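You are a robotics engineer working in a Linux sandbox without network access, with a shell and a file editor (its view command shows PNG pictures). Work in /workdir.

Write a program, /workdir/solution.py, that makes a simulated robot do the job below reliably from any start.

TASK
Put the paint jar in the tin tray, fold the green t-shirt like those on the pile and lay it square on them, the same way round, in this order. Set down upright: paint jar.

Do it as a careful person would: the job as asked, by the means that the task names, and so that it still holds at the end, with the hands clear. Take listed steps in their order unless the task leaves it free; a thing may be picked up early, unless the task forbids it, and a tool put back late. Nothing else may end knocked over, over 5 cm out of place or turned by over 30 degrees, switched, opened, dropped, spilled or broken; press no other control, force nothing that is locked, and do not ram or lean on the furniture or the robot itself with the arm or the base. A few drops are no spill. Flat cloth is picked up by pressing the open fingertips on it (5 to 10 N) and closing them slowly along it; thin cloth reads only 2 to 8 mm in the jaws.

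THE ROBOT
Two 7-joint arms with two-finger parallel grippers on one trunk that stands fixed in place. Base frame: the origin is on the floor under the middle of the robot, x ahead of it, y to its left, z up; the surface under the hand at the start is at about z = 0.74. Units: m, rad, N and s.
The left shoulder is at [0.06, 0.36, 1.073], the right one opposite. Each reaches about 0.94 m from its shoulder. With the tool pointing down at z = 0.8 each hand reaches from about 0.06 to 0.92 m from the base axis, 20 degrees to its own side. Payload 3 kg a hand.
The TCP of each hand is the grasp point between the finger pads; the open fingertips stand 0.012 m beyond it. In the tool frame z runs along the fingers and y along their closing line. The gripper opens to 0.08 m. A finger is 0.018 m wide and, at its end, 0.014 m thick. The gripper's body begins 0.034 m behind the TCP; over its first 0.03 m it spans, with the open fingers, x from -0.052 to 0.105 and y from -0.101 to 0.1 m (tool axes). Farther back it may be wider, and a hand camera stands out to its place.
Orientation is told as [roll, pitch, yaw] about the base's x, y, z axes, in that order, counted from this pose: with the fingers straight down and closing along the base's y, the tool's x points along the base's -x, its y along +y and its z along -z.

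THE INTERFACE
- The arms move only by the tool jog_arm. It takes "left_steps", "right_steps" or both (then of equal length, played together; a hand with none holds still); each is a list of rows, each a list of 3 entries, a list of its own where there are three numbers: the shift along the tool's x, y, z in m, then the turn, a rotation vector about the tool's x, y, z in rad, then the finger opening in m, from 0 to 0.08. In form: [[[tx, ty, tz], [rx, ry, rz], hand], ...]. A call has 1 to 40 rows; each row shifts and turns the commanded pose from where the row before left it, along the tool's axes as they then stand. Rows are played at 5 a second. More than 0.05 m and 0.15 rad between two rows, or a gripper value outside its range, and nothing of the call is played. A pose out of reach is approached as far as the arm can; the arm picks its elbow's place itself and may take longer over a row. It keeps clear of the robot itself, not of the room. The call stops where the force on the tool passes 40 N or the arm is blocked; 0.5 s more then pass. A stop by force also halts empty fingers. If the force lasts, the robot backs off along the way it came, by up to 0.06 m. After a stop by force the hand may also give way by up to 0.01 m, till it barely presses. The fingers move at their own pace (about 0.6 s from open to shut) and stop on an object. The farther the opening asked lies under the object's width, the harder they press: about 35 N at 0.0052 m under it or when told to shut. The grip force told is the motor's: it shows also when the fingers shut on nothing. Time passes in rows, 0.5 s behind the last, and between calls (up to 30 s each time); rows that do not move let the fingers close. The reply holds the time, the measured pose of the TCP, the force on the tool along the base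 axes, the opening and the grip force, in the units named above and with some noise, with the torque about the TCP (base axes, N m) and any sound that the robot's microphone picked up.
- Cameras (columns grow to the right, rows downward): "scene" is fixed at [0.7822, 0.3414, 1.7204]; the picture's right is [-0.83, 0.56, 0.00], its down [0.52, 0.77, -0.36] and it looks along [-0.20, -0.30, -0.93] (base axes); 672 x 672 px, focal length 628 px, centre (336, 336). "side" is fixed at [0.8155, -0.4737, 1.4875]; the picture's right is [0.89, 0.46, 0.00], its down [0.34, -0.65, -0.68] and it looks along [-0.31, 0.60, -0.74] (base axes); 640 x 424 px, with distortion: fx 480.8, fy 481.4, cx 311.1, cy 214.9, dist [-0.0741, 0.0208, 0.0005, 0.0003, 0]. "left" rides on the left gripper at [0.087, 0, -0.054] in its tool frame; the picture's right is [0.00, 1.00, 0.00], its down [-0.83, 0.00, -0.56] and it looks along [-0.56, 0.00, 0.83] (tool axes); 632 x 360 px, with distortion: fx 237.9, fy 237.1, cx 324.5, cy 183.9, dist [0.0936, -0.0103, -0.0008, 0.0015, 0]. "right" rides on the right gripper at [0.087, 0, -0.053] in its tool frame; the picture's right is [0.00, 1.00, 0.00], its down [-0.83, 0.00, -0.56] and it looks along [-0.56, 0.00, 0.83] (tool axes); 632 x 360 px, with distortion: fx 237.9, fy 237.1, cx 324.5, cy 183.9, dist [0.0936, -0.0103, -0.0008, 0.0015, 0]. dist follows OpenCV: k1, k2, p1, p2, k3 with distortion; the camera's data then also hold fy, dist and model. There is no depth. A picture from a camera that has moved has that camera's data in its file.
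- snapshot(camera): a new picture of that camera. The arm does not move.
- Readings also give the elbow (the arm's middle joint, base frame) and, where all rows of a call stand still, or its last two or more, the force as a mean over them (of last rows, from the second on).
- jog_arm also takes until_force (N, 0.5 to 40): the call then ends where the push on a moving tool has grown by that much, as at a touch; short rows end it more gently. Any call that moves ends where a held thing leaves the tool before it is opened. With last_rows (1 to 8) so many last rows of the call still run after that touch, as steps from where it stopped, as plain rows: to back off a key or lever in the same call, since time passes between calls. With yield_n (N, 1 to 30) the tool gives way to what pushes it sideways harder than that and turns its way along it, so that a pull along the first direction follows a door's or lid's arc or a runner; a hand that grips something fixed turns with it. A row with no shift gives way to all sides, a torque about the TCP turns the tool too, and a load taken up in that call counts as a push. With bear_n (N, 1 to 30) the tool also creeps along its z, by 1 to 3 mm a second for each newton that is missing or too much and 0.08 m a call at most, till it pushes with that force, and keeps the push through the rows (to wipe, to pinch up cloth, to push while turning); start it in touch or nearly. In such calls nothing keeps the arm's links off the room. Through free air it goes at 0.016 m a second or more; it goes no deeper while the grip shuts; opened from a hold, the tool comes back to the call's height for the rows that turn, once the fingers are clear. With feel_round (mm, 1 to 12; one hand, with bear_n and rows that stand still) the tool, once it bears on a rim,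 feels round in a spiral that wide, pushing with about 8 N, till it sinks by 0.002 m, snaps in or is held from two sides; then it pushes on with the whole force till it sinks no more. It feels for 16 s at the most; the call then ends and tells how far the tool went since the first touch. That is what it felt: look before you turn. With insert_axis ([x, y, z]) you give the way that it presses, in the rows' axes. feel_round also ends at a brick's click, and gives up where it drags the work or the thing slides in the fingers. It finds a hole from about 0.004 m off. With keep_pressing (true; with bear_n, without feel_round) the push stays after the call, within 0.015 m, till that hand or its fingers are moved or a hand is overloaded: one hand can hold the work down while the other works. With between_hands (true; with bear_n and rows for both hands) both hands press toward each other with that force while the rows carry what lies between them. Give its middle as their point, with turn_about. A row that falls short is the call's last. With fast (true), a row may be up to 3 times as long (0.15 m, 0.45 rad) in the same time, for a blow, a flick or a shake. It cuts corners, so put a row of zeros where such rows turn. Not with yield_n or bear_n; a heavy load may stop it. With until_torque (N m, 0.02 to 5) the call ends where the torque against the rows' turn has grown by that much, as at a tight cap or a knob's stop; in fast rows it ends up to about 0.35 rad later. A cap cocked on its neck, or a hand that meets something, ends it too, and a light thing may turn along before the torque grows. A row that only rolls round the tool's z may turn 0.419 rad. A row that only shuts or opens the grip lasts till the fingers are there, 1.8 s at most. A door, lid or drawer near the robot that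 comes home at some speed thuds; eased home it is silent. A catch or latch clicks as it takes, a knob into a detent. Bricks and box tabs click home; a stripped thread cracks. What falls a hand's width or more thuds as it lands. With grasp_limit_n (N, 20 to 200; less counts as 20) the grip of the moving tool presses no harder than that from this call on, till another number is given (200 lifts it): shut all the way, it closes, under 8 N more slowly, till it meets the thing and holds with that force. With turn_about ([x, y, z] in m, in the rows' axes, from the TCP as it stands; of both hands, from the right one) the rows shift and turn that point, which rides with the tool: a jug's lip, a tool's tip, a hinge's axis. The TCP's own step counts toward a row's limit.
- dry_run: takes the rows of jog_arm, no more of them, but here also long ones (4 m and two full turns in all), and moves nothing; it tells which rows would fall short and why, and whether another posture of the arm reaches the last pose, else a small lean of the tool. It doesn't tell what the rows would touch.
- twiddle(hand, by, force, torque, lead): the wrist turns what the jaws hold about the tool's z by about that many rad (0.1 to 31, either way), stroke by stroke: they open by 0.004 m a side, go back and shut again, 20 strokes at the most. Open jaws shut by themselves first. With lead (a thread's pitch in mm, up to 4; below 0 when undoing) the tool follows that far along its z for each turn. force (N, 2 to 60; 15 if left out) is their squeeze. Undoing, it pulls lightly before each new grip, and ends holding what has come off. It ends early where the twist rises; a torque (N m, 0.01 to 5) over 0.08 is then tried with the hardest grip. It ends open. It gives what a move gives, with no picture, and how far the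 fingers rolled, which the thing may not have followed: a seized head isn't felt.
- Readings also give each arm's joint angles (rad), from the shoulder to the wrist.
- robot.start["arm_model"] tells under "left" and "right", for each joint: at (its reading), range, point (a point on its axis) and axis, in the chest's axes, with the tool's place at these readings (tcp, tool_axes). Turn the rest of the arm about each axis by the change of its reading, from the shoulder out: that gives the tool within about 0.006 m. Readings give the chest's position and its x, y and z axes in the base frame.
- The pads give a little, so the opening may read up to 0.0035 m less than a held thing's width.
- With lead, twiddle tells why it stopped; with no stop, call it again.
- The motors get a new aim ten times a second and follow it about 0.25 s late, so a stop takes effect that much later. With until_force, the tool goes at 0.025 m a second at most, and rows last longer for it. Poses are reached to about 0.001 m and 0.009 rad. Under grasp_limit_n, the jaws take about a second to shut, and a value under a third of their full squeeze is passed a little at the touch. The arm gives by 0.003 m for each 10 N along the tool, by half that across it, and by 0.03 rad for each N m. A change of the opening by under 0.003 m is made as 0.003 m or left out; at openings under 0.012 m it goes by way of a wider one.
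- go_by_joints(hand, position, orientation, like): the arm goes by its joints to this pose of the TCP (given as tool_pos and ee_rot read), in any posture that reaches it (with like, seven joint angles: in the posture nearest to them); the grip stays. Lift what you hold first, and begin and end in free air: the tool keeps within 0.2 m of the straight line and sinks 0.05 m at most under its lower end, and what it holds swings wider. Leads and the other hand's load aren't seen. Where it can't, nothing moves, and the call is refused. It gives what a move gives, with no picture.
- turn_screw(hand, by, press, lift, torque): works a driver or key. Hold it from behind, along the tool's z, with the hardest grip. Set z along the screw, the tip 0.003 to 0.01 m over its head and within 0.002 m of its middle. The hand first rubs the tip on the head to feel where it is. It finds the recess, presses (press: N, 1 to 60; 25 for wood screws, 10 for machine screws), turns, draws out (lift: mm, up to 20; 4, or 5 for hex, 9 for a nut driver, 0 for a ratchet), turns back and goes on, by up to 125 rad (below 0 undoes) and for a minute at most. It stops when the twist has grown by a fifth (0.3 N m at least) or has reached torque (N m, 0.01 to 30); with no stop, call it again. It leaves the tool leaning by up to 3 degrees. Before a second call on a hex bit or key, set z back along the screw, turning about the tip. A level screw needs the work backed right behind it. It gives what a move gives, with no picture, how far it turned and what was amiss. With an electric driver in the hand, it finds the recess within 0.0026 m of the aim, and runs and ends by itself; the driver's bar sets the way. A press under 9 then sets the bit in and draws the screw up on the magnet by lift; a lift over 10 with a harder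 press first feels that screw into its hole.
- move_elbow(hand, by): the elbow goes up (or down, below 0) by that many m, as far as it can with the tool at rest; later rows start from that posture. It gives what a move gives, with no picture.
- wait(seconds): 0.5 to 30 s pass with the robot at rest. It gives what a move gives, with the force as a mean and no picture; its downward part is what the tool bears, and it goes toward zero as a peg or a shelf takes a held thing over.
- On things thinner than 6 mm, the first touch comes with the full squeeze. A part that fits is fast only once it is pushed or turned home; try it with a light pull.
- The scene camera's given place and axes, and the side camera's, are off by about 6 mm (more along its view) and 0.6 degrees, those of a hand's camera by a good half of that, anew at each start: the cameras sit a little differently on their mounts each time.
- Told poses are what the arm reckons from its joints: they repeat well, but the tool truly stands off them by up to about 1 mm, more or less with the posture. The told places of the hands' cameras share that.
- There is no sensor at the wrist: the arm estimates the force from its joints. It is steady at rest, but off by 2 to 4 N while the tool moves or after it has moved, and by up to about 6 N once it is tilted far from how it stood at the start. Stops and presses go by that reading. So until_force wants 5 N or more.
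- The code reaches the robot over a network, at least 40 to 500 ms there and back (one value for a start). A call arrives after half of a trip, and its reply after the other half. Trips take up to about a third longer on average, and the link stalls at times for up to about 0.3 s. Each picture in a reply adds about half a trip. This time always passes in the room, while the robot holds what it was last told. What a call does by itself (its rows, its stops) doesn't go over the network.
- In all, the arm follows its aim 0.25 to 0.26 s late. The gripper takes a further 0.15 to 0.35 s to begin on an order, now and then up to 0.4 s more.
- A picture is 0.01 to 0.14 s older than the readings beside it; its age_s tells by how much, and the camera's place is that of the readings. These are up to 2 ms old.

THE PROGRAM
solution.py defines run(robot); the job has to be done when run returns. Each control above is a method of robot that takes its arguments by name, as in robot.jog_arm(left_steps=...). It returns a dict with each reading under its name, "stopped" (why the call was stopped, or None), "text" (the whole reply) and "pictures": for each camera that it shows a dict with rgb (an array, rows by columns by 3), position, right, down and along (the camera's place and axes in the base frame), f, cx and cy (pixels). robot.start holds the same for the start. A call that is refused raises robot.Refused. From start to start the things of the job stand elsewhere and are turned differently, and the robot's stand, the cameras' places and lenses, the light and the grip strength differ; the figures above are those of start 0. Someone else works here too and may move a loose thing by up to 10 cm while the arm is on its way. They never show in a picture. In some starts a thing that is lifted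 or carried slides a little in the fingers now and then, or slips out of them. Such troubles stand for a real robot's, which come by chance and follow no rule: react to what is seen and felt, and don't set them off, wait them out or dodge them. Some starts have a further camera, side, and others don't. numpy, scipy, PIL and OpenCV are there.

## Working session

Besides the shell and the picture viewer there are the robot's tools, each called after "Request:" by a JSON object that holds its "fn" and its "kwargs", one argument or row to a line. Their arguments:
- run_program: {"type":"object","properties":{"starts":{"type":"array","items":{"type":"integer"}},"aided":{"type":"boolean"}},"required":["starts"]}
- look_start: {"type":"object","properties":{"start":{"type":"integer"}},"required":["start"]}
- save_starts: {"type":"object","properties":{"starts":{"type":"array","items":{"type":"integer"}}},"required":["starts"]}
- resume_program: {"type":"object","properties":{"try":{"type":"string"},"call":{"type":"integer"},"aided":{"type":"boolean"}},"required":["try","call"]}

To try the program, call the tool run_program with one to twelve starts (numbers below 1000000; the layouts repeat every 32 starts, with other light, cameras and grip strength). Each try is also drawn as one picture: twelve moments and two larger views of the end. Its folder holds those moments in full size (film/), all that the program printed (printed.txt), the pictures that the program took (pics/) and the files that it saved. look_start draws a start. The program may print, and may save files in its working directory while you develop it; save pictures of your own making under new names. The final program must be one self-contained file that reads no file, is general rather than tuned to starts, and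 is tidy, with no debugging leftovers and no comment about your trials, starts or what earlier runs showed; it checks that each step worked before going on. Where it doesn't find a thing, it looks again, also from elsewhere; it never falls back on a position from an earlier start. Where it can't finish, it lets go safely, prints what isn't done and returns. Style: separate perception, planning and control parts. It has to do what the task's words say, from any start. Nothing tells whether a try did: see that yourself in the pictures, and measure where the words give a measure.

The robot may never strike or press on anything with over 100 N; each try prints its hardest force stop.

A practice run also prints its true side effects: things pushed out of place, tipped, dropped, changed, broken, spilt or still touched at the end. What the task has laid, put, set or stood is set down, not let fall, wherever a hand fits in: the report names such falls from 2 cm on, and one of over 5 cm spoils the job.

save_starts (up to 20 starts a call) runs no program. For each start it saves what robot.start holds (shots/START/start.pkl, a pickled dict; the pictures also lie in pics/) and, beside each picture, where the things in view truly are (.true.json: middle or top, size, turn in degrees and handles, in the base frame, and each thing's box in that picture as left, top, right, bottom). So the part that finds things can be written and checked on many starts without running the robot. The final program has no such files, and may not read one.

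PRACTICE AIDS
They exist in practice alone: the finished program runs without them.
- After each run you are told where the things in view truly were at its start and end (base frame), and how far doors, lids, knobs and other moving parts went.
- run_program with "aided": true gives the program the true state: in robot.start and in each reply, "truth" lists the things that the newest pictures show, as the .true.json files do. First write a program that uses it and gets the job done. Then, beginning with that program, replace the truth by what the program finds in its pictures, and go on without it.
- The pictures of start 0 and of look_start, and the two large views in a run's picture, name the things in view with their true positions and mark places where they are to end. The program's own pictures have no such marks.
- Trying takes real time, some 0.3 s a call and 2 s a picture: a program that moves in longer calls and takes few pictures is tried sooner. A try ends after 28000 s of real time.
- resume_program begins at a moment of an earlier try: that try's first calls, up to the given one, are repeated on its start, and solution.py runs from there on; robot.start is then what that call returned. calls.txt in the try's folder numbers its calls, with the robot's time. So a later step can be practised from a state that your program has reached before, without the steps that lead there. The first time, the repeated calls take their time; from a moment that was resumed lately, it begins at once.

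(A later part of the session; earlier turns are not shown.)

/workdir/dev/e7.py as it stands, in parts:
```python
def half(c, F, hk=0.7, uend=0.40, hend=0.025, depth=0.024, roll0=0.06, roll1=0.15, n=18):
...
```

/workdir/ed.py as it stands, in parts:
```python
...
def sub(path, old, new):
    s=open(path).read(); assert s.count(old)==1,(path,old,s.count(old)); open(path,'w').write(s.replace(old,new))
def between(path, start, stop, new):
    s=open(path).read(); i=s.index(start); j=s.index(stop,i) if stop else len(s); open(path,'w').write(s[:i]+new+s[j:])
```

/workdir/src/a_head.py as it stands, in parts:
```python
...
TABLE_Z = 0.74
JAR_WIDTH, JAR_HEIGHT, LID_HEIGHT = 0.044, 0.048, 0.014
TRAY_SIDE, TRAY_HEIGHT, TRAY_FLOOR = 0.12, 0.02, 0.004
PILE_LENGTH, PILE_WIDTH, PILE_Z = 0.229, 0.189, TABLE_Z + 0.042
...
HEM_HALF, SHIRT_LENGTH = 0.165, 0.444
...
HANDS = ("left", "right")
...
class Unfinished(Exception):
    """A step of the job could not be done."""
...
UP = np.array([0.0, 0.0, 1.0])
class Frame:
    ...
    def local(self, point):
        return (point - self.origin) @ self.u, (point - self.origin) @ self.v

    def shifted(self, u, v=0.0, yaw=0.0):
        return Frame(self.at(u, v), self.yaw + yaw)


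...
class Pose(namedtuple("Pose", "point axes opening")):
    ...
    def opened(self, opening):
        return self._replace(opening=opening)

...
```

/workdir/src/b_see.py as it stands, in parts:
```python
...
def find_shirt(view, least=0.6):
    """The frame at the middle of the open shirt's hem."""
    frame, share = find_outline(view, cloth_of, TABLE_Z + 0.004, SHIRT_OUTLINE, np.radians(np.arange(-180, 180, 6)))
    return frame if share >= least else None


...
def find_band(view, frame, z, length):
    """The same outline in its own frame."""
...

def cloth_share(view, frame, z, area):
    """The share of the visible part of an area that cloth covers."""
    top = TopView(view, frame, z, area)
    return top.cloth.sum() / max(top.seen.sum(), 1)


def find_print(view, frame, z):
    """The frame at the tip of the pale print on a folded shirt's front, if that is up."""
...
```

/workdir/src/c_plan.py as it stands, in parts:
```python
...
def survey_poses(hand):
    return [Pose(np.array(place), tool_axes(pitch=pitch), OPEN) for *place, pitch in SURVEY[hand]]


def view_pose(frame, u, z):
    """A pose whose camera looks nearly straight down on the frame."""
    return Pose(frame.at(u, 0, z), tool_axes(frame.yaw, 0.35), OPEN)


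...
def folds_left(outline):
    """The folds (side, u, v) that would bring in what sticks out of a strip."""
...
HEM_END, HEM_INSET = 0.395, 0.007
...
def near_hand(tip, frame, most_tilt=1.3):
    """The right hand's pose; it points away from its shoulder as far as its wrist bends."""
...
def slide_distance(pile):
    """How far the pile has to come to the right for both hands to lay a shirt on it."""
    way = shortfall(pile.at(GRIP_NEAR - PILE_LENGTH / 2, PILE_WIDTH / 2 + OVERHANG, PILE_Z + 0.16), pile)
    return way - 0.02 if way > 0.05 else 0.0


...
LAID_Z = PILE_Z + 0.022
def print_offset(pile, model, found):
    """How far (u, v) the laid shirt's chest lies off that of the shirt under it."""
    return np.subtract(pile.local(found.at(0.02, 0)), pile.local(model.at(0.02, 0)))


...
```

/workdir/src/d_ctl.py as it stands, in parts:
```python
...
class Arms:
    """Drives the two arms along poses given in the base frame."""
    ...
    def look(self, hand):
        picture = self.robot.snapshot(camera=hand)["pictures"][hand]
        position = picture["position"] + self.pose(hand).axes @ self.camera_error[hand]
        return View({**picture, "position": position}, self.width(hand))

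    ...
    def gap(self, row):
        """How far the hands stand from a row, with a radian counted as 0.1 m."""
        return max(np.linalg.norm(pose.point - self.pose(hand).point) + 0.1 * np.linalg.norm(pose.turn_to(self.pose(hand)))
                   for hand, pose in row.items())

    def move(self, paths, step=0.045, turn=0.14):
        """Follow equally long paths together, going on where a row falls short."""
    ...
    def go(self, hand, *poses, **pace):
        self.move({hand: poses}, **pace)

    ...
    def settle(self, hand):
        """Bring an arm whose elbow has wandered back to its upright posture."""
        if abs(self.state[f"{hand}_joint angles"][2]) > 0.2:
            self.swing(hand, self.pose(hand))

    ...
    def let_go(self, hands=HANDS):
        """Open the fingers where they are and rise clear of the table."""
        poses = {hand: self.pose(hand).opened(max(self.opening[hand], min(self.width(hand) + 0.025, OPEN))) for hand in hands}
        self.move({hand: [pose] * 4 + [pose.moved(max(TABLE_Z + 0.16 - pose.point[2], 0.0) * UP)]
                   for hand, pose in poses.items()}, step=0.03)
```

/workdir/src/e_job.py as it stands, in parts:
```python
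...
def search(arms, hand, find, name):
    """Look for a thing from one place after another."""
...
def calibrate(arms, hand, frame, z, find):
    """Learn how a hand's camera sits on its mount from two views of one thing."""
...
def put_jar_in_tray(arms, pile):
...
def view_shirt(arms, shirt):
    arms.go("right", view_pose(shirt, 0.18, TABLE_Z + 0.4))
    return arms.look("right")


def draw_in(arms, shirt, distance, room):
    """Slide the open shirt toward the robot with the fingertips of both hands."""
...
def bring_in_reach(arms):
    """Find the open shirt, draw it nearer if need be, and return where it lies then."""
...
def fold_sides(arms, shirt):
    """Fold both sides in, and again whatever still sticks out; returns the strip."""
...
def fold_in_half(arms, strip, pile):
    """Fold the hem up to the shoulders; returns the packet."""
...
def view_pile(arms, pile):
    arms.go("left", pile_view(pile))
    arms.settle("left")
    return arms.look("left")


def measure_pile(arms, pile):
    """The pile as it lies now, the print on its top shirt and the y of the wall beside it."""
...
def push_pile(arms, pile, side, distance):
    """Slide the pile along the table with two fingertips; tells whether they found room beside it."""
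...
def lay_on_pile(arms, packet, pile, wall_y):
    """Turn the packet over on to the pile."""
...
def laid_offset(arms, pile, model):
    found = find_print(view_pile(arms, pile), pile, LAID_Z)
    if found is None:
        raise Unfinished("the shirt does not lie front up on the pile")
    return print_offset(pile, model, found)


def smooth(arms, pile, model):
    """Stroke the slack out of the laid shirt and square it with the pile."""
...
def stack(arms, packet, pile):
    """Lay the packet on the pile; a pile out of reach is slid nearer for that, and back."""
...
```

```bash
cd /workdir; cat src/c_plan.py src/d_ctl.py
```

```text
# ---------------------------------------------------------------------------------------------
# Planning
# ---------------------------------------------------------------------------------------------
TOUCH_Z = TABLE_Z + FINGERTIP      # the grasp point's height with the fingertips on the table
EASY_STRETCH = 0.70                # from shoulder to wrist, short of a straight arm
SURVEY = {"left": [(0.52, 0.28, 1.16, 0.17), (0.60, 0.32, 1.12, 0.12), (0.44, 0.28, 1.12, 0.3), (0.58, 0.16, 1.1, 0.1)],
          "right": [(0.58, -0.17, 1.16, 0.3), (0.48, -0.15, 1.16, 0.35), (0.62, -0.1, 1.16, 0.2)]}

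# A pinch: the open hand just over the cloth, and its shift while it shuts, which keeps the
# outer finger sweeping and the inner one still.
Pinch = namedtuple("Pinch", "pose draw")


def stretch(hand, pose):
    """The least distance from shoulder to wrist that a pose needs."""
    flange = pose.point - HAND_LENGTH * pose.axes[:, 2] - SHOULDER[hand]
    along = flange @ pose.axes[:, 2]
    return np.hypot(np.sqrt(max(flange @ flange - along ** 2, 0.0)) - WRIST_OFFSET, along)


def wrist_bend(hand, tip, tilt):
    """The wrist's bend, elbow up, with the fingers tilted away from the shoulder."""
    offset = tip - SHOULDER[hand]
    length = HAND_LENGTH + FINGERTIP
    out = np.hypot(*offset[:2]) - length * np.sin(tilt) - WRIST_OFFSET * np.cos(tilt)
    up = offset[2] + length * np.cos(tilt) - WRIST_OFFSET * np.sin(tilt)
    far = np.hypot(out, up)
    corner = np.arccos(np.clip((far ** 2 + FOREARM ** 2 - UPPER_ARM ** 2) / (2 * far * FOREARM), -1, 1))
    return np.pi / 2 - tilt - (corner + FOREARM_KINK - np.arctan2(up, out))


def survey_poses(hand):
    return [Pose(np.array(place), tool_axes(pitch=pitch), OPEN) for *place, pitch in SURVEY[hand]]


def view_pose(frame, u, z):
    """A pose whose camera looks nearly straight down on the frame."""
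    return Pose(frame.at(u, 0, z), tool_axes(frame.yaw, 0.35), OPEN)


def pile_view(pile):
    return view_pose(pile, -0.04, PILE_Z + 0.27)


def calibration_poses(hand, frame, z):
    """Two views of a frame's origin: turned toward the robot's middle, then straight on."""
    return [view_pose(frame.shifted(0, 0, -SIDE[hand] * np.pi / 2), 0.0, z), view_pose(frame, -0.04, z)]


def jar_yaw(jar, tray, pile):
    """The least turn of the hand that keeps its open fingers off the tray and the pile."""
    def clearance(yaw):
        gaps = []
        for side in (1, -1):
            finger = Frame(jar, yaw).at(0, side * (OPEN + FINGER_THICKNESS) / 2)
            for frame, size in ((tray, (TRAY_SIDE, TRAY_SIDE)), (pile, (PILE_LENGTH, PILE_WIDTH))):
                gaps.append((np.abs(frame.local(finger)) - np.array(size) / 2).max())
        return min(min(gaps), 0.02)
    return max((0.0, 0.4, -0.4, 0.8, -0.8, 1.2, -1.2), key=clearance)


# ---- Folding the sides in: the right hand takes each sleeve by its root.
FOLD_LINE, FOLD_SKEW = 0.095, 0.01
SLEEVE_ROOT = (0.33, 0.185)
SLEEVE_PINCH = 0.04
MOST_PITCH = 0.38


def reach_pitch(shirt, u, v):
    """How far the right hand must point forward to pinch at a place of the shirt."""
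    for pitch in np.arange(0.0, 1.0, 0.02):
        if stretch("right", Pose(shirt.at(u, v, TOUCH_Z), leaning(shirt, pitch), 0)) < EASY_STRETCH:
            break
    return pitch


def draw_distance(shirt, room):
    """How far to draw the shirt toward the robot so that its left sleeve is in reach."""
    def pitch(distance):
        return reach_pitch(shirt, SLEEVE_ROOT[0] - distance, SLEEVE_ROOT[1] + SLEEVE_PINCH / 2)
    distance = 0.0
    while pitch(distance) > (0.0 if distance < room else MOST_PITCH - 0.03) and distance < 0.25:
        distance += 0.005
    return 0.0 if distance < 0.02 and pitch(0.0) < 0.3 else distance


def side_fold(shirt, side, u, v):
    """The pinch at (u, side * v) and the arc that carries it over the fold line."""
    inward = -side * shirt.v
    pitch = min(reach_pitch(shirt, u, side * (v + SLEEVE_PINCH / 2)), MOST_PITCH)
    radius = v - FOLD_LINE

    def axes(share):
        return leaning(shirt, pitch * (1 - share), 0.15 * side * share)

    above = shirt.at(u - 0.003 * np.sin(pitch), side * (v + SLEEVE_PINCH / 2), TOUCH_Z + 0.005 + 0.009 * np.sin(pitch))
    start = shirt.at(u, side * v, TOUCH_Z + 0.002)
    end = shirt.at(u + FOLD_SKEW, side * (FOLD_LINE - radius), TOUCH_Z + (0.021 if side > 0 else 0.016))
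    arc = []
    for share in np.linspace(0, 1, 13)[1:]:
        bulge = np.sin(np.pi * share) * (0.5 * radius * UP - 0.01 * shirt.u)
        arc.append(Pose(start + (1 - np.cos(np.pi * share)) / 2 * (end - start) + bulge, axes(share), 0.0))
    return Pinch(Pose(above, axes(0), SLEEVE_PINCH), inward * SLEEVE_PINCH / 2), arc


def folds_left(outline):
    """The folds (side, u, v) that would bring in what sticks out of a strip."""
    folds = []
    for side, edge in ((-1, -outline.right), (1, outline.left)):
        out = ndimage.minimum_filter1d(edge, 10)
        if out.max() > SLEEVE_ROOT[1] + 0.04:
            folds.append((side, *SLEEVE_ROOT))
        elif out.max() > FOLD_LINE + 0.025:
            u = np.median(outline.u[out > out.max() - 0.004])
            folds.append((side, np.clip(u, 0.025, SHIRT_LENGTH - 0.06), out.max() - 0.015))
    return folds


# ---- Folding in half: both hands take the hem and carry it up to the shoulders.
HEM_DEPTH = 0.026
HEM_END, HEM_INSET = 0.395, 0.007
PACKET_REACH = 0.715


def hem_axes(frame, hand, forward):
    return lean(frame.u, forward) @ lean(frame.v, -0.3 * SIDE[hand]) @ tool_axes(frame.yaw - SIDE[hand] * np.pi / 2)


def hem_pinches(strip):
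    opening = HEM_DEPTH + 0.008
    apart = min(0.072, strip.width(0.01, 0.05) / 2 - 0.02)
    return {hand: Pinch(Pose(strip.frame.at(HEM_DEPTH - opening / 2, SIDE[hand] * apart, TOUCH_Z + 0.012),
                             hem_axes(strip.frame, hand, 0.03), opening), strip.frame.u * opening / 2)
            for hand in HANDS}


def half_fold(strip, held):
    """The lift of the hem, which also draws the strip in till the left hand can reach all of
    the packet, the arc that lays the hem just inside the left shoulder, and the strip's frame
    after that."""
    frame, drawn = strip.frame, 0.0
    aside = strip.edges(HEM_END - 0.035, HEM_END)[0] - strip.edges(0.01, 0.05)[0] - HEM_INSET
    while level_distance(frame.at(HEM_END - 0.01 - drawn, 0.08), SHOULDER["left"]) > PACKET_REACH and drawn < 0.25:
        drawn += 0.005
    lift, arc = {}, {}
    for hand, pose in held.items():
        apex = Pose(pose.point + (0.069 - drawn) * frame.u + 0.15 * UP, hem_axes(frame, hand, -0.25), 0.0)
        end = Frame(pose.point, frame.yaw).at(HEM_END - HEM_DEPTH - drawn, aside, TOUCH_Z + 0.028)
        lift[hand] = [pose.moved(0.02 * UP), apex]
        arc[hand] = [apex.moved((end - apex.point) * (np.sin(angle), np.sin(angle), 1 - np.cos(angle)))
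                     for angle in np.linspace(0, np.pi / 2, 13)[1:]]
    return lift, arc, frame.shifted(-drawn)


def slip_off(pose, onward, opening):
    """Open the fingers while sliding out from under the edge they held, then rise."""
    slide = [pose.moved(0.015 * share * onward) for share in (0.05, 0.1, 0.4, 1.0)]
    rise = [slide[-1].moved(z * (UP + 0.4 * onward)) for z in (0.01, 0.03, 0.06)]
    return [step.opened(opening) for step in slide + rise]


# ---- Turning the packet over: both hands take its left edge, hang it over the pile's left
# edge and lay it down toward the right.
GRIP_DEPTH = 0.03                       # from the packet's left edge to the shut fingers
GRIP_NEAR, GRIP_FAR = 0.024, 0.05       # from its near and far ends
OVERHANG = 0.04                         # how far beyond the pile the turn begins
LAY_Z, LAY_LEAN = PILE_Z + 0.036, 0.7
LAY_SHIFT = (0.003, 0.005)


def edge_places(packet):
    return {"left": max(packet.length - GRIP_FAR, GRIP_NEAR + 0.15), "right": GRIP_NEAR}


def edge_pinches(packet, sweep):
    """Pinches on the left edge; the inner finger sweeps the upper half that far toward it."""
    frame, pinches = packet.frame, {}
    outer = GRIP_DEPTH + 0.006
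    for hand, u in edge_places(packet).items():
        tip = frame.at(u, packet.edges(u - 0.01, u + 0.01)[0] - GRIP_DEPTH + (outer - sweep) / 2, TABLE_Z + 0.017)
        pose = far_hand(tip, frame, -0.2, 0.22) if hand == "left" else Pose.by_tip(tip, leaning(frame, 0.35, -0.2))
        pinches[hand] = Pinch(pose.opened(outer + sweep), -frame.v * (outer - sweep) / 2)
    return pinches


def far_hand(tip, frame, leftward, back=0.3):
    """The left hand's pose; it points back, as far as its reach allows, to make room for the right."""
    for pitch in np.linspace(-back, 0.2, 26):
        pose = Pose.by_tip(tip, leaning(frame, pitch, leftward))
        if stretch("left", pose) < EASY_STRETCH:
            break
    return pose


def near_hand(tip, frame, most_tilt=1.3):
    """The right hand's pose; it points away from its shoulder as far as its wrist bends."""
    offset = tip - SHOULDER["right"]
    bearing = np.arctan2(offset[1], offset[0]) - frame.yaw

    def pose(tilt):
        pitch = max(0.35, np.arcsin(np.sin(tilt) * np.cos(bearing)))
        leftward = np.arccos(min(1.0, np.cos(tilt) / np.cos(pitch)))
        return Pose.by_tip(tip, leaning(frame, pitch, leftward))

    tilt = next((tilt for tilt in np.arange(most_tilt, 0.3, -0.02) if wrist_bend("right", tip, tilt) > 0.12), 0.3)
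    while tilt < 1.2 and stretch("right", pose(tilt)) > EASY_STRETCH:
        tilt += 0.02
    return pose(tilt)


def shortfall(tip, frame):
    """How far a place lies to the left of the right hand's reach."""
    for way in np.arange(0.0, 0.25, 0.003):
        if stretch("right", near_hand(tip - way * frame.v, frame)) < EASY_STRETCH + 0.01:
            break
    return way


def slide_distance(pile):
    """How far the pile has to come to the right for both hands to lay a shirt on it."""
    way = shortfall(pile.at(GRIP_NEAR - PILE_LENGTH / 2, PILE_WIDTH / 2 + OVERHANG, PILE_Z + 0.16), pile)
    return way - 0.02 if way > 0.05 else 0.0


def beside_pile(pile, side, gap):
    """The open hand with its fingertips a gap away from the pile's left (1) or right (-1) side."""
    axes = lean(pile.v, 0.15 if side > 0 else 0.3) @ tool_axes(pile.yaw + np.pi / 2 + side * PILE_TAPER)
    return Pose.by_tip(pile.at(0, side * (PILE_WIDTH / 2 + 0.006 + gap), TABLE_Z + 0.008), axes, OPEN)


def peel(packet, held):
    """Raise the held edge till the table shows under it."""
    tips = {hand: pose.tip + 0.085 * UP - 0.05 * packet.frame.v for hand, pose in held.items()}
    raised = {"left": far_hand(tips["left"], packet.frame, -0.2, 0.22),
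              "right": near_hand(tips["right"], packet.frame, 0.3)}
    return {hand: [held[hand].moved(0.03 * UP - 0.005 * packet.frame.v), raised[hand]] for hand in HANDS}


def page_turn(packet, held, pile, wall_y):
    """The carry to the pile's left edge and the taut arc that lays the packet on it."""
    width = packet.width(0.03, packet.length - 0.04)
    hang = width - GRIP_DEPTH + 0.006
    places = {hand: u - packet.length / 2 + LAY_SHIFT[0] for hand, u in edge_places(packet).items()}
    top = {hand: pile.at(u, width / 2 + OVERHANG, PILE_Z + hang) for hand, u in places.items()}
    end = {hand: pile.at(u, GRIP_DEPTH - width / 2 + LAY_SHIFT[1], LAY_Z) for hand, u in places.items()}
    top["right"] = top["right"] - shortfall(top["right"], pile) * pile.v
    for leftward in np.arange(0.0, 1.31, 0.05):
        pose = far_hand(top["left"], pile, leftward)
        if (pose.point + HAND_BODY @ pose.axes.T)[:, 1].max() < wall_y:
            break

    def way(hand):
        return (held[hand].tip + (hang + 0.07) * UP - 0.03 * packet.frame.v, top[hand] - 0.16 * pile.v + 0.04 * UP,
                top[hand] + 0.035 * UP)

    frames = (packet.frame, pile, pile)
    carry = {"left": [far_hand(*step) for step in zip(way("left"), frames, (0, 0, leftward))],
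             "right": [near_hand(*step) for step in zip(way("right"), frames, (0.7, 1.3, 1.3))]}
    arc = {hand: [] for hand in HANDS}
    for share in np.linspace(0, 1, 15):
        across = 0.8 * np.sin(np.pi / 2 * share) + 0.2 * share
        down = 0.8 * (1 - np.cos(np.pi / 2 * share)) + 0.2 * share
        tips = {hand: top[hand] + (end[hand] - top[hand]) * (across, across, down) for hand in HANDS}
        arc["left"].append(far_hand(tips["left"], pile, leftward + (LAY_LEAN - leftward) * across))
        arc["right"].append(near_hand(tips["right"], pile, 1.3 - 0.45 * down))
    return carry, arc


def brush_off(pose, pile):
    """Open the fingers and draw them off to the right, brushing the held edge flat."""
    return [pose.moved(-pile.v * gone).opened(0.04) for gone in (0.0, 0.0, 0.003, 0.012, 0.025, 0.04, 0.06, 0.08)]


def withdrawal(poses, pile):
    """Part the hands: the left one rises while the right one backs off."""
    left, right = poses["left"], poses["right"]
    return {"left": [left.moved(0.03 * UP), left.moved(0.12 * UP + 0.03 * pile.v)],
            "right": [near_hand(right.tip - way * pile.v + 0.5 * way * UP, pile, 0.85).opened(right.opening) for way in (0.04, 0.14)]}


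# ---- Smoothing: the left finger holds the cloth while the right one strokes the slack away.
STROKES = ((0.015, 0.005, 0.4), (-0.025, 0.005, 0.0), (-0.075, 0.005, -0.15))      # u, v, yaw
STROKE_FORCE = 6
LAID_Z = PILE_Z + 0.022


def print_offset(pile, model, found):
    """How far (u, v) the laid shirt's chest lies off that of the shirt under it."""
    return np.subtract(pile.local(found.at(0.02, 0)), pile.local(model.at(0.02, 0)))


def strokes(pile, offset):
    """For each stroke, the poses of a hand that opens with its left finger at rest."""
    paths = []
    for place in STROKES:
        anchor = pile.shifted(*offset).shifted(*place)
        axes = leaning(anchor, 0.0, -0.12)
        paths.append([Pose.by_tip(anchor.at(0, 0, LAID_Z + 0.006) - axes[:, 1] * (opening + FINGER_THICKNESS) / 2, axes, opening)
                      for opening in np.linspace(0.015, 0.075, 9)])
    return paths


def squaring(pile, offset):
    """The slide that brings the laid shirt's upper half over the pile's, if one is needed."""
    shift = np.clip(-1.5 * offset, (0.0, -0.03), (0.02, 0.03))
    if np.hypot(*shift) < 0.012:
        return None
    start = pile.shifted(*offset).at(0.01, 0.015 * np.sign(shift[1]), LAID_Z + 0.006)
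    first = Pose.by_tip(start, tool_axes(pile.yaw), 0.07)
    return [first.moved(share * (shift[0] * pile.u + shift[1] * pile.v)) for share in np.linspace(0, 1, 6)]


# ---------------------------------------------------------------------------------------------
# Control
# ---------------------------------------------------------------------------------------------
ROWS_PER_CALL = 40
PINCH_FORCE = 7
CLOTH_FELT = 0.001      # the least opening that tells of cloth between the shut fingers


class Stopped(Unfinished):
    """The robot ended a move early: it met something or lost what it held."""


class Arms:
    """Drives the two arms along poses given in the base frame."""

    def __init__(self, robot):
        self.robot, self.state = robot, robot.start
        self.opening = {hand: OPEN for hand in HANDS}
        self.camera_error = {hand: np.zeros(3) for hand in HANDS}

    def pose(self, hand):
        roll, pitch, yaw = self.state[f"{hand}_ee_rot"]
        return Pose(np.array(self.state[f"{hand}_tool_pos"], float), tool_axes(yaw, pitch, roll), self.opening[hand])

    def poses(self):
        return {hand: self.pose(hand) for hand in HANDS}

    def width(self, hand):
        return self.state[f"{hand}_width"]

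    def look(self, hand):
        picture = self.robot.snapshot(camera=hand)["pictures"][hand]
        position = picture["position"] + self.pose(hand).axes @ self.camera_error[hand]
        return View({**picture, "position": position}, self.width(hand))

    def rows(self, stages, step, turn):
        """Split the way through the stages (each a pose for every moving hand) into rows."""
        rows, last = [], self.poses()
        for stage in stages:
            count = int(np.ceil(max(max(np.linalg.norm(pose.point - last[hand].point) / step,
                                        np.linalg.norm(last[hand].turn_to(pose)) / turn, 1)
                                    for hand, pose in stage.items())))
            rows += [{hand: last[hand].toward(pose, (k + 1) / count) for hand, pose in stage.items()} for k in range(count)]
            last = stage
        return rows

    def jog(self, rows, **options):
        steps = {}
        for hand in rows[0]:
            poses = [self.pose(hand)] + [row[hand] for row in rows]
            steps[f"{hand}_steps"] = [[(a.axes.T @ (b.point - a.point)).tolist(), a.turn_to(b).tolist(), float(b.opening)]
                                      for a, b in zip(poses, poses[1:])]
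            self.opening[hand] = poses[-1].opening
        self.state = self.robot.jog_arm(**steps, **options)

    def gap(self, row):
        """How far the hands stand from a row, with a radian counted as 0.1 m."""
        return max(np.linalg.norm(pose.point - self.pose(hand).point) + 0.1 * np.linalg.norm(pose.turn_to(self.pose(hand)))
                   for hand, pose in row.items())

    def move(self, paths, step=0.045, turn=0.14):
        """Follow equally long paths together, going on where a row falls short."""
        stages = [dict(zip(paths, poses)) for poses in zip(*paths.values())]
        for _ in range(10):
            rows = self.rows(stages, step, turn)
            self.jog(rows[:ROWS_PER_CALL])
            if self.state["stopped"]:
                raise Stopped(self.state["stopped"])
            gaps = np.array([self.gap(row) for row in rows[:ROWS_PER_CALL]])
            stages = rows[np.flatnonzero(gaps < gaps.min() + 0.003)[-1] + 1:]
            if not stages:
                return
        raise Stopped("the arm cannot follow its path")

    def go(self, hand, *poses, **pace):
        self.move({hand: poses}, **pace)

    def swing(self, hand, pose):
        """Go through free air to a pose, with the elbow upright as at the start."""
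        angles = Rotation.from_matrix(pose.axes @ tool_axes()).as_euler("xyz")
        try:
            self.state = self.robot.go_by_joints(hand=hand, position=pose.point.tolist(), orientation=angles.tolist(),
                                                 like=list(self.robot.start[f"{hand}_joint angles"]))
        except self.robot.Refused:
            self.go(hand, pose)
        if self.state["stopped"]:
            raise Stopped(self.state["stopped"])

    def settle(self, hand):
        """Bring an arm whose elbow has wandered back to its upright posture."""
        if abs(self.state[f"{hand}_joint angles"][2]) > 0.2:
            self.swing(hand, self.pose(hand))

    def feel(self, hand, pose):
        """Go gently to a pose close by; tells whether the hand touched something on the way."""
        self.jog(self.rows([{hand: pose}], 0.005, 0.14), until_force=7)
        return bool(self.state["stopped"])

    def lower(self, hand, z):
        pose = self.pose(hand)
        return self.feel(hand, pose.moved((z - pose.point[2]) * UP))

    def bear(self, paths, force):
        """Follow short paths while pressing along the fingers."""
        self.jog([dict(zip(paths, poses)) for poses in zip(*paths.values())], bear_n=force)
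        if self.state["stopped"]:
            raise Stopped(self.state["stopped"])

    def press(self, hands, force):
        """Sink on to what lies under the fingers; returns the reading that stands for the force."""
        reading = force + float(np.clip(max(self.state[f"{hand}_wrist_force"][2] for hand in hands), -2, 3))
        self.bear({hand: [self.pose(hand)] * 9 for hand in hands}, reading)
        return reading

    def pinch(self, pinches, force=PINCH_FORCE):
        """Pinch up cloth from just above it; tells whether every hand got some."""
        self.move({hand: [pinch.pose.moved(0.03 * UP), pinch.pose] for hand, pinch in pinches.items()})
        force = self.press(pinches, force)
        self.bear({hand: [self.pose(hand).moved(share * pinch.draw).opened(0.0) for share in (0.1, 0.55, 1.0, 1.0)]
                   for hand, pinch in pinches.items()}, force)
        return all(self.width(hand) > CLOTH_FELT for hand in pinches)

    def unpinch(self, pinches):
        """Undo a pinch where it was made."""
        paths = {}
        for hand, pinch in pinches.items():
            raised = self.pose(hand).moved(0.005 * UP)
            opening = [raised.moved(-share * pinch.draw).opened(pinch.pose.opening) for share in (0.1, 0.55, 1.0, 1.0)]
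            paths[hand] = [raised, *opening, pinch.pose.moved(0.04 * UP)]
        self.move(paths)

    def let_go(self, hands=HANDS):
        """Open the fingers where they are and rise clear of the table."""
        poses = {hand: self.pose(hand).opened(max(self.opening[hand], min(self.width(hand) + 0.025, OPEN))) for hand in hands}
        self.move({hand: [pose] * 4 + [pose.moved(max(TABLE_Z + 0.16 - pose.point[2], 0.0) * UP)]
                   for hand, pose in poses.items()}, step=0.03)
```

```bash
cd /workdir; cat src/e_job.py; cat ed.py; cat src/z_dbg.py
```

```text
# ---------------------------------------------------------------------------------------------
# The job
# ---------------------------------------------------------------------------------------------
JAR_GRIP_Z = TABLE_Z + 0.035
JAR_CARRY_Z = JAR_GRIP_Z + TRAY_HEIGHT + 0.012
# Tries at the packet's edge: the inner finger's sweep, and the least opening that tells of both halves.
EDGE_TRIES = ((0.005, 0.0042), (0.018, 0.0035), (0.018, CLOTH_FELT), (0.005, CLOTH_FELT))


def search(arms, hand, find, name):
    """Look for a thing from one place after another."""
    for pose in survey_poses(hand):
        if arms.gap({hand: pose}) > 0.01:
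            arms.go(hand, pose)
        found = find(arms.look(hand))
        if found is not None:
            return found
    raise Unfinished(f"the {name} was not found")


def calibrate(arms, hand, frame, z, find):
    """Learn how a hand's camera sits on its mount from two views of one thing."""
    poses, marks = calibration_poses(hand, frame, z), []
    for pose in poses:
        arms.go(hand, pose)
        marks.append(find(arms.look(hand)))
    if None not in marks:
        middle = marks[1].local(frame.origin)
        arms.camera_error[hand] += mount_error(poses, [mark.at(*middle) for mark in marks])


def in_tray(jar, tray):
    return np.abs(tray.local(jar)).max() < (TRAY_SIDE - JAR_WIDTH) / 2 - 0.008


def grip_jar(arms, jar, yaw):
    """Come down on the jar, looking on the way; tells whether it is held."""
    axes = tool_axes(yaw)
    for back, z, leeway in ((0.03, TABLE_Z + 0.16, 0.12), (0.0, TABLE_Z + 0.075, 0.015)):
        arms.go("left", Pose(Frame(jar, yaw).at(-back, 0, z), axes, OPEN))
        seen = find_jar(arms.look("left"), around(jar, 0.16))
        if seen is None or level_distance(seen, jar) > leeway:
            return False
        jar = seen
    arms.go("left", Pose(jar + (TABLE_Z + JAR_HEIGHT + FINGERTIP + 0.006) * UP, axes, OPEN))
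    if arms.lower("left", JAR_GRIP_Z):
        return False
    arms.go("left", arms.pose("left").opened(0.0))
    return abs(arms.width("left") - JAR_WIDTH) < 0.008


def set_jar_down(arms, tray):
    """Carry the jar low to the tray, and lower it till it stands."""
    held = arms.pose("left")
    arms.go("left", held.moved((JAR_CARRY_Z - held.point[2]) * UP), step=0.015)
    for _ in range(3):
        arms.go("left", held._replace(point=tray.at(0, 0, JAR_CARRY_Z)), step=0.03)
        aim, tray = tray, find_tray(arms.look("left"), least=0.3, area=around(tray.origin, 0.2)) or tray
        if level_distance(aim.origin, tray.origin) < 0.012:
            break
    arms.lower("left", JAR_GRIP_Z - 0.008)


def put_jar_in_tray(arms, pile):
    for _ in range(8):
        tray = search(arms, "left", find_tray, "tin tray")
        jar = search(arms, "left", find_jar, "upright paint jar")
        if in_tray(jar, tray):
            return
        try:
            if grip_jar(arms, jar, jar_yaw(jar, tray, pile)):
                set_jar_down(arms, tray)
        except Stopped as stop:
            print(f"Taking the jar again: {stop}")
        arms.let_go(["left"])
    raise Unfinished("the jar did not stay in the tray")


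def view_shirt(arms, shirt):
    arms.go("right", view_pose(shirt, 0.18, TABLE_Z + 0.4))
    return arms.look("right")


def draw_in(arms, shirt, distance, room):
    """Slide the open shirt toward the robot with the fingertips of both hands."""
    u = 0.03 + max(distance - room, 0.0)
    spots = {hand: Pose(shirt.at(u, 0.115 * SIDE[hand], TOUCH_Z + 0.008), tool_axes(shirt.yaw), 0.075) for hand in HANDS}
    arms.move({hand: [spot.moved(0.09 * UP), spot] for hand, spot in spots.items()})
    force = arms.press(HANDS, 5)
    gone = np.linspace(0, distance, int(distance / 0.012) + 2)[1:]
    arms.bear({hand: [pose.moved(-shirt.u * part) for part in gone] for hand, pose in arms.poses().items()}, force)
    parked = {"left": survey_poses("left")[0], "right": view_pose(shirt.shifted(-distance), 0.18, TABLE_Z + 0.4)}
    arms.move({hand: [pose.moved(0.05 * UP), parked[hand]] for hand, pose in arms.poses().items()})


def bring_in_reach(arms):
    """Find the open shirt, draw it nearer if need be, and return where it lies then."""
    shirt = search(arms, "right", find_shirt, "open t-shirt")
    calibrate(arms, "right", shirt.shifted(SHIRT_LENGTH / 2), TABLE_Z + 0.4, find_shirt)
    view = view_shirt(arms, shirt)
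    shirt = find_shirt(view) or shirt
    room = min(table_edge(view, shirt.at(0, side * HEM_HALF), -shirt.u) for side in (1, -1)) - 0.012
    distance = draw_distance(shirt, room)
    if not distance:
        return shirt
    draw_in(arms, shirt, distance, room)
    return find_shirt(arms.look("right")) or search(arms, "right", find_shirt, "open t-shirt")


def fold_side(arms, shirt, side, u, v):
    pinch, arc = side_fold(shirt, side, u, v)
    arms.go("right", pinch.pose.moved(0.05 * UP))
    for force in (PINCH_FORCE, PINCH_FORCE + 3):
        if arms.pinch({"right": pinch}, force):
            arms.go("right", *arc)
            arms.go("right", *slip_off(arms.pose("right"), -side * shirt.v, 0.03))
            return
        arms.unpinch({"right": pinch})


def fold_sides(arms, shirt):
    """Fold both sides in, and again whatever still sticks out; returns the strip."""
    folds = [(side, *SLEEVE_ROOT) for side in (-1, 1)]
    for _ in range(4):
        for fold in folds:
            try:
                fold_side(arms, shirt, *fold)
            except Stopped as stop:
                print(f"A side fold ended early: {stop}")
                arms.let_go(["right"])
        view = view_shirt(arms, shirt)
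        outline = trace_band(view, shirt, TABLE_Z + 0.006, SHIRT_LENGTH)
        if outline is None:
            raise Unfinished("the shirt is not where it was")
        folds = folds_left(outline)
        if not folds:
            return find_band(view, shirt, TABLE_Z + 0.006, SHIRT_LENGTH)
    raise Unfinished("the shirt's sides did not stay folded in")


def take(arms, pinches, approach):
    """Bring both hands in from their own sides and pinch, harder if the first try gets nothing."""
    arms.move({hand: [pinch.pose.moved(approach[hand])] for hand, pinch in pinches.items()})
    for force in (PINCH_FORCE, PINCH_FORCE + 2, PINCH_FORCE + 3):
        if arms.pinch(pinches, force):
            return
        arms.unpinch(pinches)
    raise Unfinished("the fingers got no hold of the cloth")


def fold_in_half(arms, strip, pile):
    """Fold the hem up to the shoulders; returns the packet."""
    frame = strip.frame
    take(arms, hem_pinches(strip), {hand: 0.12 * UP + 0.1 * frame.u + 0.08 * SIDE[hand] * frame.v for hand in HANDS})
    lift, arc, frame = half_fold(strip, arms.poses())
    arms.move(lift, step=0.02)
    arms.move(arc)
    arms.move({hand: slip_off(pose, frame.u, 0.034) for hand, pose in arms.poses().items()})
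    return measure_packet(arms, frame.shifted(SHIRT_LENGTH - PILE_LENGTH), pile)


def measure_packet(arms, frame, pile):
    """Lift both hands off the packet and trace it."""
    parked = {"left": pile_view(pile), "right": view_pose(frame, 0.055, TABLE_Z + 0.34)}
    arms.move({hand: [pose.moved(0.11 * UP - 0.08 * frame.u + 0.12 * SIDE[hand] * frame.v), parked[hand]]
               for hand, pose in arms.poses().items()})
    packet = find_band(arms.look("right"), frame, TABLE_Z + 0.009, PILE_LENGTH)
    if packet is None or abs(packet.length - PILE_LENGTH) > 0.05:
        raise Unfinished("the shirt does not lie folded in half")
    return packet


def lower_half_left(arms, packet):
    """Tells whether cloth still lies on the table under the raised edge."""
    u = edge_places(packet)["left"]
    edge = packet.edges(u - 0.01, u + 0.01)[0]
    area = ((u - 0.03, u + 0.02), (edge - 0.03, edge - 0.005))
    return cloth_share(arms.look("left"), packet.frame, TABLE_Z + 0.004, area) > 0.4


def lift_edge(arms, packet, pile):
    """Take both halves of the packet by their left edge; returns the packet and the grip."""
    for sweep, least in EDGE_TRIES:
        frame, pinches = packet.frame, edge_pinches(packet, sweep)
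        arms.settle("right")
        take(arms, pinches, {"left": 0.13 * UP + 0.08 * frame.v, "right": 0.13 * UP - 0.04 * frame.u - 0.08 * frame.v})
        if arms.width("left") > least:
            held = arms.poses()
            raised = peel(packet, held)
            arms.move(raised, step=0.03, turn=0.12)
            if not lower_half_left(arms, packet):
                return packet, held
            arms.move({hand: [raised[hand][0], held[hand].moved(0.003 * UP)] for hand in HANDS}, step=0.02)
        arms.unpinch(pinches)
        packet = measure_packet(arms, frame, pile)
    raise Unfinished("the fingers did not get both halves of the packet")


def view_pile(arms, pile):
    arms.go("left", pile_view(pile))
    arms.settle("left")
    return arms.look("left")


def measure_pile(arms, pile):
    """The pile as it lies now, the print on its top shirt and the y of the wall beside it."""
    for _ in range(3):
        view = view_pile(arms, pile)
        seen = find_pile(view, area=around(pile.origin, 0.3))
        model = seen and find_print(view, seen, PILE_Z)
        if model:
            return seen, model, seen.origin[1] + table_edge(view, seen.origin, BASE.v)
        pile = search(arms, "left", find_pile, "pile")
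    raise Unfinished("the pile's top could not be made out")


def push_pile(arms, pile, side, distance):
    """Slide the pile along the table with two fingertips; tells whether they found room beside it."""
    for gap in (0.008, 0.018) if side > 0 else (0.035, 0.05):
        beside = beside_pile(pile, side, gap)
        above = beside.moved(0.07 * UP)
        arms.go("left", above.moved(0.07 * UP - 0.05 * pile.v), above.moved(-0.025 * pile.v))
        if arms.feel("left", above):
            arms.go("left", arms.pose("left").moved(-0.002 * pile.v))
        if not arms.lower("left", beside.point[2]):
            arms.go("left", beside_pile(pile, side, -distance), step=0.006)
            clear = beside_pile(pile, side, 0.015 - distance)
            arms.go("left", clear, clear.moved(0.12 * UP))
            return True
        arms.go("left", arms.pose("left").moved(0.03 * UP - 0.005 * pile.v))
    return False


def lay_on_pile(arms, packet, pile, wall_y):
    """Turn the packet over on to the pile."""
    packet, held = lift_edge(arms, packet, pile)
    carry, arc = page_turn(packet, held, pile, wall_y)
    arms.move(carry, step=0.03, turn=0.12)
    arms.move(arc)
    arms.move({hand: brush_off(pose, pile) for hand, pose in arms.poses().items()})
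    arms.move(withdrawal(arms.poses(), pile))
    arms.swing("left", pile_view(pile))
    arms.swing("right", survey_poses("right")[0])


def wipe(arms, path):
    """Press the left fingertips on the laid shirt and follow a short path."""
    arms.go("left", path[0].moved(0.03 * UP), path[0])
    force = arms.press(["left"], STROKE_FORCE)
    sunk = arms.pose("left").point - path[0].point
    arms.bear({"left": [pose.moved(sunk) for pose in path[1:]]}, force)
    arms.go("left", arms.pose("left").moved(0.04 * UP))


def laid_offset(arms, pile, model):
    found = find_print(view_pile(arms, pile), pile, LAID_Z)
    if found is None:
        raise Unfinished("the shirt does not lie front up on the pile")
    return print_offset(pile, model, found)


def smooth(arms, pile, model):
    """Stroke the slack out of the laid shirt and square it with the pile."""
    for path in strokes(pile, laid_offset(arms, pile, model)):
        wipe(arms, path)
    for slides_left in (2, 1, 0):
        offset = laid_offset(arms, pile, model)
        path = squaring(pile, offset)
        if path is None or not slides_left:
            break
        wipe(arms, path)
    if np.abs(offset).max() > 0.025:
        raise Unfinished("the shirt does not lie square on the pile")


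def stack(arms, packet, pile):
    """Lay the packet on the pile; a pile out of reach is slid nearer for that, and back."""
    calibrate(arms, "left", pile, PILE_Z + 0.27, lambda view: find_print(view, pile, PILE_Z))
    home, model, wall_y = measure_pile(arms, pile)
    pile, distance = home, slide_distance(home)
    slid = distance > 0 and push_pile(arms, home, 1, distance)
    if slid:
        pile, model, _ = measure_pile(arms, home.shifted(0, -distance))
    lay_on_pile(arms, packet, pile, wall_y)
    try:
        smooth(arms, pile, model)
    finally:
        if slid and not push_pile(arms, pile, -1, pile.local(home.origin)[1]):
            raise Unfinished("the pile could not be slid back")


def run(robot):
    arms = Arms(robot)
    to_do = ["the jar in the tray", "the shirt folded", "the shirt on the pile"]
    try:
        arms.move({hand: survey_poses(hand)[:1] for hand in HANDS})
        pile = search(arms, "left", find_pile, "pile")
        put_jar_in_tray(arms, pile)
        to_do.pop(0)
        packet = fold_in_half(arms, fold_sides(arms, bring_in_reach(arms)), pile)
        to_do.pop(0)
        stack(arms, packet, pile)
    except (Unfinished, robot.Refused) as trouble:
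        print(f"Not done: {', '.join(to_do)} ({trouble}).")
        arms.let_go()
A,B,C,D,E,Z=['/workdir/src/%s.py'%n for n in('a_head','b_see','c_plan','d_ctl','e_job','z_dbg')]
def sub(path, old, new):
    s=open(path).read(); assert s.count(old)==1,(path,old,s.count(old)); open(path,'w').write(s.replace(old,new))
def between(path, start, stop, new):
    s=open(path).read(); i=s.index(start); j=s.index(stop,i) if stop else len(s); open(path,'w').write(s[:i]+new+s[j:])


# ======== development only ========
import pickle, sys, functools, traceback
_S = dict(n=0, tag="start", arms=None)
def _fmt(x):
    if isinstance(x, Frame): return "F(%.3f %.3f %.1f)" % (x.origin[0], x.origin[1], np.degrees(x.yaw))
    if isinstance(x, Band): return "B(len %.3f w %.3f %.3f)" % (x.length, x.width(0.01, 0.05), x.width(x.length - 0.09, x.length - 0.04))
    if isinstance(x, float): return "%.3f" % x
    return ""
_LOG = open("log.txt", "w")
def _log(*a): print(*a, file=_LOG, flush=True)
_look, _jog = Arms.look, Arms.jog
def look(self, hand):
    r = self.robot.snapshot(camera=hand); p = r["pictures"][hand]; v = View({**p, "position": p["position"] + self.pose(hand).axes @ self.camera_error[hand]}, self.width(hand)); _S["n"] += 1
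    if "truth" in r: pickle.dump(r["truth"], open("t%02d_%s.pkl" % (_S["n"], _S["tag"]), "wb"))
    pickle.dump((v.camera, self.width(hand)), open("v%02d_%s.pkl" % (_S["n"], _S["tag"]), "wb"))
    return v
def jog(self, rows, **o):
    _S["arms"] = self; _jog(self, rows, **o); s = self.state; g = self.gap(rows[-1])
    _log("%6.1f %-14s n%-2d %s gap %.3f" % (s["clock"], _S["tag"], len(rows), o or "", g), *["%s %s w%.4f F%s" % (h[0], np.round(s[h + "_tool_pos"], 3), s[h + "_width"], np.round(s[h + "_wrist_force"]).astype(int)) for h in rows[0]], "el %.2f" % s["left_elbow"][1], "q", *[" ".join("%.1f" % s[h + "_joint angles"][i] for i in (0, 2, 4, 5)) + " |" for h in rows[0]], (s["stopped"] or "")[:80])
    if (g > 0.012 and not o) or (s["stopped"] and "until_force" not in o): _log(s["text"][:600]); _S["bad"] = _S.get("bad", 0) + 1; _S["bad"] < 5 and print("!", _S["tag"], s["clock"], "gap %.3f" % g, (s["stopped"] or "")[:70])
_swing0 = Arms.swing
def swing(self, hand, pose):
    _swing0(self, hand, pose); _log("%6.1f %-14s swing %s" % (self.state["clock"], _S["tag"], hand), self.state[hand + "_joint angles"], self.state["text"][:80].replace("\n", " "))
_move0 = Arms.move
def move(self, *a, **k):
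    _move0(self, *a, **k)
    if _S["tag"] == "lay_on_pile" and "truth" in self.robot.start and globals().get("STAGES"):
        _S["m"] = _S.get("m", 0) + 1
        if _S["m"] <= 3:
            r = self.robot.snapshot(camera="scene"); pickle.dump((r["truth"], {h: self.pose(h).tip for h in HANDS}), open("s%d.pkl" % _S["m"], "wb"))
Arms.look, Arms.jog, Arms.swing, Arms.move = look, jog, swing, move
def _wrap(name, show=False):
    f = globals()[name]
    def g(*a, **k):
        old = _S["tag"]; _S["tag"] = name
        try: r = f(*a, **k)
        finally: _S["tag"] = old
        _S[name] = r
        if name == "measure_pile": _S["lay_on_pile"] = r[0]
        if name == "lay_on_pile": _S[name] = a[2]
        if show: _S.setdefault("line", []).append(_fmt(r))
        _log("==", name, _fmt(r))
        pickle.dump({k: (v.frame.origin, v.frame.yaw) if isinstance(v, Band) else (v.origin, v.yaw) for k, v in _S.items() if isinstance(v, (Band, Frame))}, open("frames.pkl", "wb"))
        return r
    globals()[name] = g
for _n in "put_jar_in_tray grip_jar set_jar_down bring_in_reach draw_in fold_side lift_edge lay_on_pile smooth measure_pile push_pile stack calibrate".split(): _wrap(_n)
for _n in "fold_sides fold_in_half".split(): _wrap(_n, True)
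_run = run
def run(robot):
    if "VARIANTS" in globals():
        k = int(abs(robot.start["left_tool_pos"][0]) * 1e4 + abs(robot.start["right_tool_pos"][1]) * 1e4) % len(VARIANTS)
        if "start_id" in globals(): k = ORDER.index(start_id(robot)) % len(VARIANTS)
        globals().update(VARIANTS[k])
        print("variant", VARIANTS[k])
    _run(robot)
    print(*_S.get("line", []), *[np.round(1000 * e) for e in _S["arms"].camera_error.values()])
```

```bash
cd /workdir; cp -r src src_044; cat > /tmp/e1.py <<'EOF'
exec(open('/workdir/ed.py').read())
sub(C, "HEM_END, HEM_INSET = 0.395, 0.007", "HEM_END, HEM_INSET = 0.395, 0.012")
sub(A, "TRAY_SIDE, TRAY_HEIGHT, TRAY_FLOOR = 0.12, 0.02, 0.004", "TRAY_SIDE, TRAY_HEIGHT = 0.12, 0.02")
sub(B, '''def cloth_share(view''', '''def find_strip(view, shirt):
    """The shirt's outline after the side folds: in the open shirt's frame and in its own."""
    bands = [find(view, shirt, TABLE_Z + 0.006, SHIRT_LENGTH) for find in (trace_band, find_band)]
    return bands if all(bands) else None


def find_packet(view, frame):
    """The outline of the shirt folded in half."""
    packet = find_band(view, frame, TABLE_Z + 0.009, PILE_LENGTH)
    return packet if packet and abs(packet.length - PILE_LENGTH) < 0.05 else None


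def cloth_share(view''')
sub(C, '''def pile_view(pile):''', '''def shirt_view(shirt):
    return view_pose(shirt, 0.18, TABLE_Z + 0.4)


def pile_view(pile):''')
sub(C, '''            "right": [near_hand(right.tip - way * pile.v + 0.5 * way * UP, pile, 0.85).opened(right.opening) for way in (0.04, 0.14)]}''',
'''            "right": [near_hand(right.tip - way * pile.v + 0.5 * way * UP, pile, 0.85).opened(right.opening)
                      for way in (0.04, 0.14)]}''')
between(E, "def search(", "def calibrate(", '''def search(arms, hand, find, name, *first_poses):
    """Look for a thing from one place after another."""
    for pose in [*first_poses, *survey_poses(hand)]:
        if arms.gap({hand: pose}) > 0.01:
            arms.go(hand, pose)
        found = find(arms.look(hand))
        if found is not None:
            return found
    raise Unfinished(f"the {name} was not found")


''')
between(E, "def view_shirt(", "def draw_in(", "")
sub(E, '''"right": view_pose(shirt.shifted(-distance), 0.18, TABLE_Z + 0.4)}''', '''"right": shirt_view(shirt.shifted(-distance))}''')
sub(E, '''    view = view_shirt(arms, shirt)
    shirt = find_shirt(view) or shirt
''', '''    arms.go("right", shirt_view(shirt))
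    view = arms.look("right")
    shirt = find_shirt(view) or search(arms, "right", find_shirt, "open t-shirt")
''')
sub(E, '''    return find_shirt(arms.look("right")) or search(arms, "right", find_shirt, "open t-shirt")''',
'''    return search(arms, "right", find_shirt, "open t-shirt", shirt_view(shirt.shifted(-distance)))''')
between(E, '''        view = view_shirt(arms, shirt)
        outline''', '''    raise Unfinished("the shirt's sides''', '''        outline, strip = search(arms, "right", lambda view: find_strip(view, shirt), "t-shirt", shirt_view(shirt))
        folds = folds_left(outline)
        if not folds:
            return strip
''')
between(E, '''    packet = find_band(arms.look("right"), frame''', '''def lower_half_left''', '''    return search(arms, "right", lambda view: find_packet(view, frame), "t-shirt folded in half", parked["right"])


''')
between(E, "def view_pile(", "def measure_pile(", '''def go_over_pile(arms, pile):
    arms.go("left", pile_view(pile))
    arms.settle("left")


''')
sub(E, '''        view = view_pile(arms, pile)
''', '''        go_over_pile(arms, pile)
        view = arms.look("left")
''')
between(E, "def laid_offset(", "def smooth(", '''def laid_offset(arms, pile, model):
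    """How far the laid shirt lies off the one under it; it has to show its front."""
    go_over_pile(arms, pile)
    found = search(arms, "left", lambda view: find_print(view, pile, LAID_Z), "laid shirt's front", pile_view(pile))
    return print_offset(pile, model, found)


''')
between(E, "def stack(", None, '''def stack(arms, packet, pile):
    """Lay the packet on the pile; a pile out of reach is slid nearer for that, and back."""
    calibrate(arms, "left", pile, PILE_Z + 0.27, lambda view: find_print(view, pile, PILE_Z))
    home, home_model, wall_y = measure_pile(arms, pile)
    pile, model, distance = home, home_model, slide_distance(home)
    slid = distance > 0 and push_pile(arms, home, 1, distance)
    if slid:
        pile, model, _ = measure_pile(arms, home.shifted(0, -distance))
    lay_on_pile(arms, packet, pile, wall_y)
    try:
        smooth(arms, pile, model)
    finally:
        if slid:
            push_pile(arms, pile, -1, pile.local(home.origin)[1])
    if slid and np.hypot(*laid_offset(arms, home, home_model)) > 0.04:
        raise Unfinished("the pile is not back in its place")
    return home


def give_up(arms, to_do, trouble):
    print(f"Not done: {', '.join(to_do)} ({trouble}).")
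    for hand in HANDS:
        with suppress(Stopped, arms.robot.Refused):
            arms.let_go(hand)


def run(robot):
    arms = Arms(robot)
    to_do = ["the jar in the tray", "the shirt folded", "the shirt on the pile"]
    try:
        arms.move({hand: survey_poses(hand)[:1] for hand in HANDS})
        pile = search(arms, "left", find_pile, "pile")
        put_jar_in_tray(arms, pile)
        to_do = ["the shirt folded", "the shirt on the pile"]
        packet = fold_in_half(arms, fold_sides(arms, bring_in_reach(arms)), pile)
        to_do = ["the shirt square on the pile"]
        pile = stack(arms, packet, pile)
        to_do = ["the jar still in the tray at the end"]
        put_jar_in_tray(arms, pile)
    except (Unfinished, robot.Refused) as trouble:
        give_up(arms, to_do, trouble)
''')
EOF
python3 /tmp/e1.py; grep -n "let_go" src/*.py
```

```text
src/d_ctl.py:132:    def let_go(self, hands=HANDS):
src/e_job.py:75:        arms.let_go(["left"])
src/e_job.py:126:                arms.let_go(["right"])
src/e_job.py:289:            arms.let_go(hand)
```

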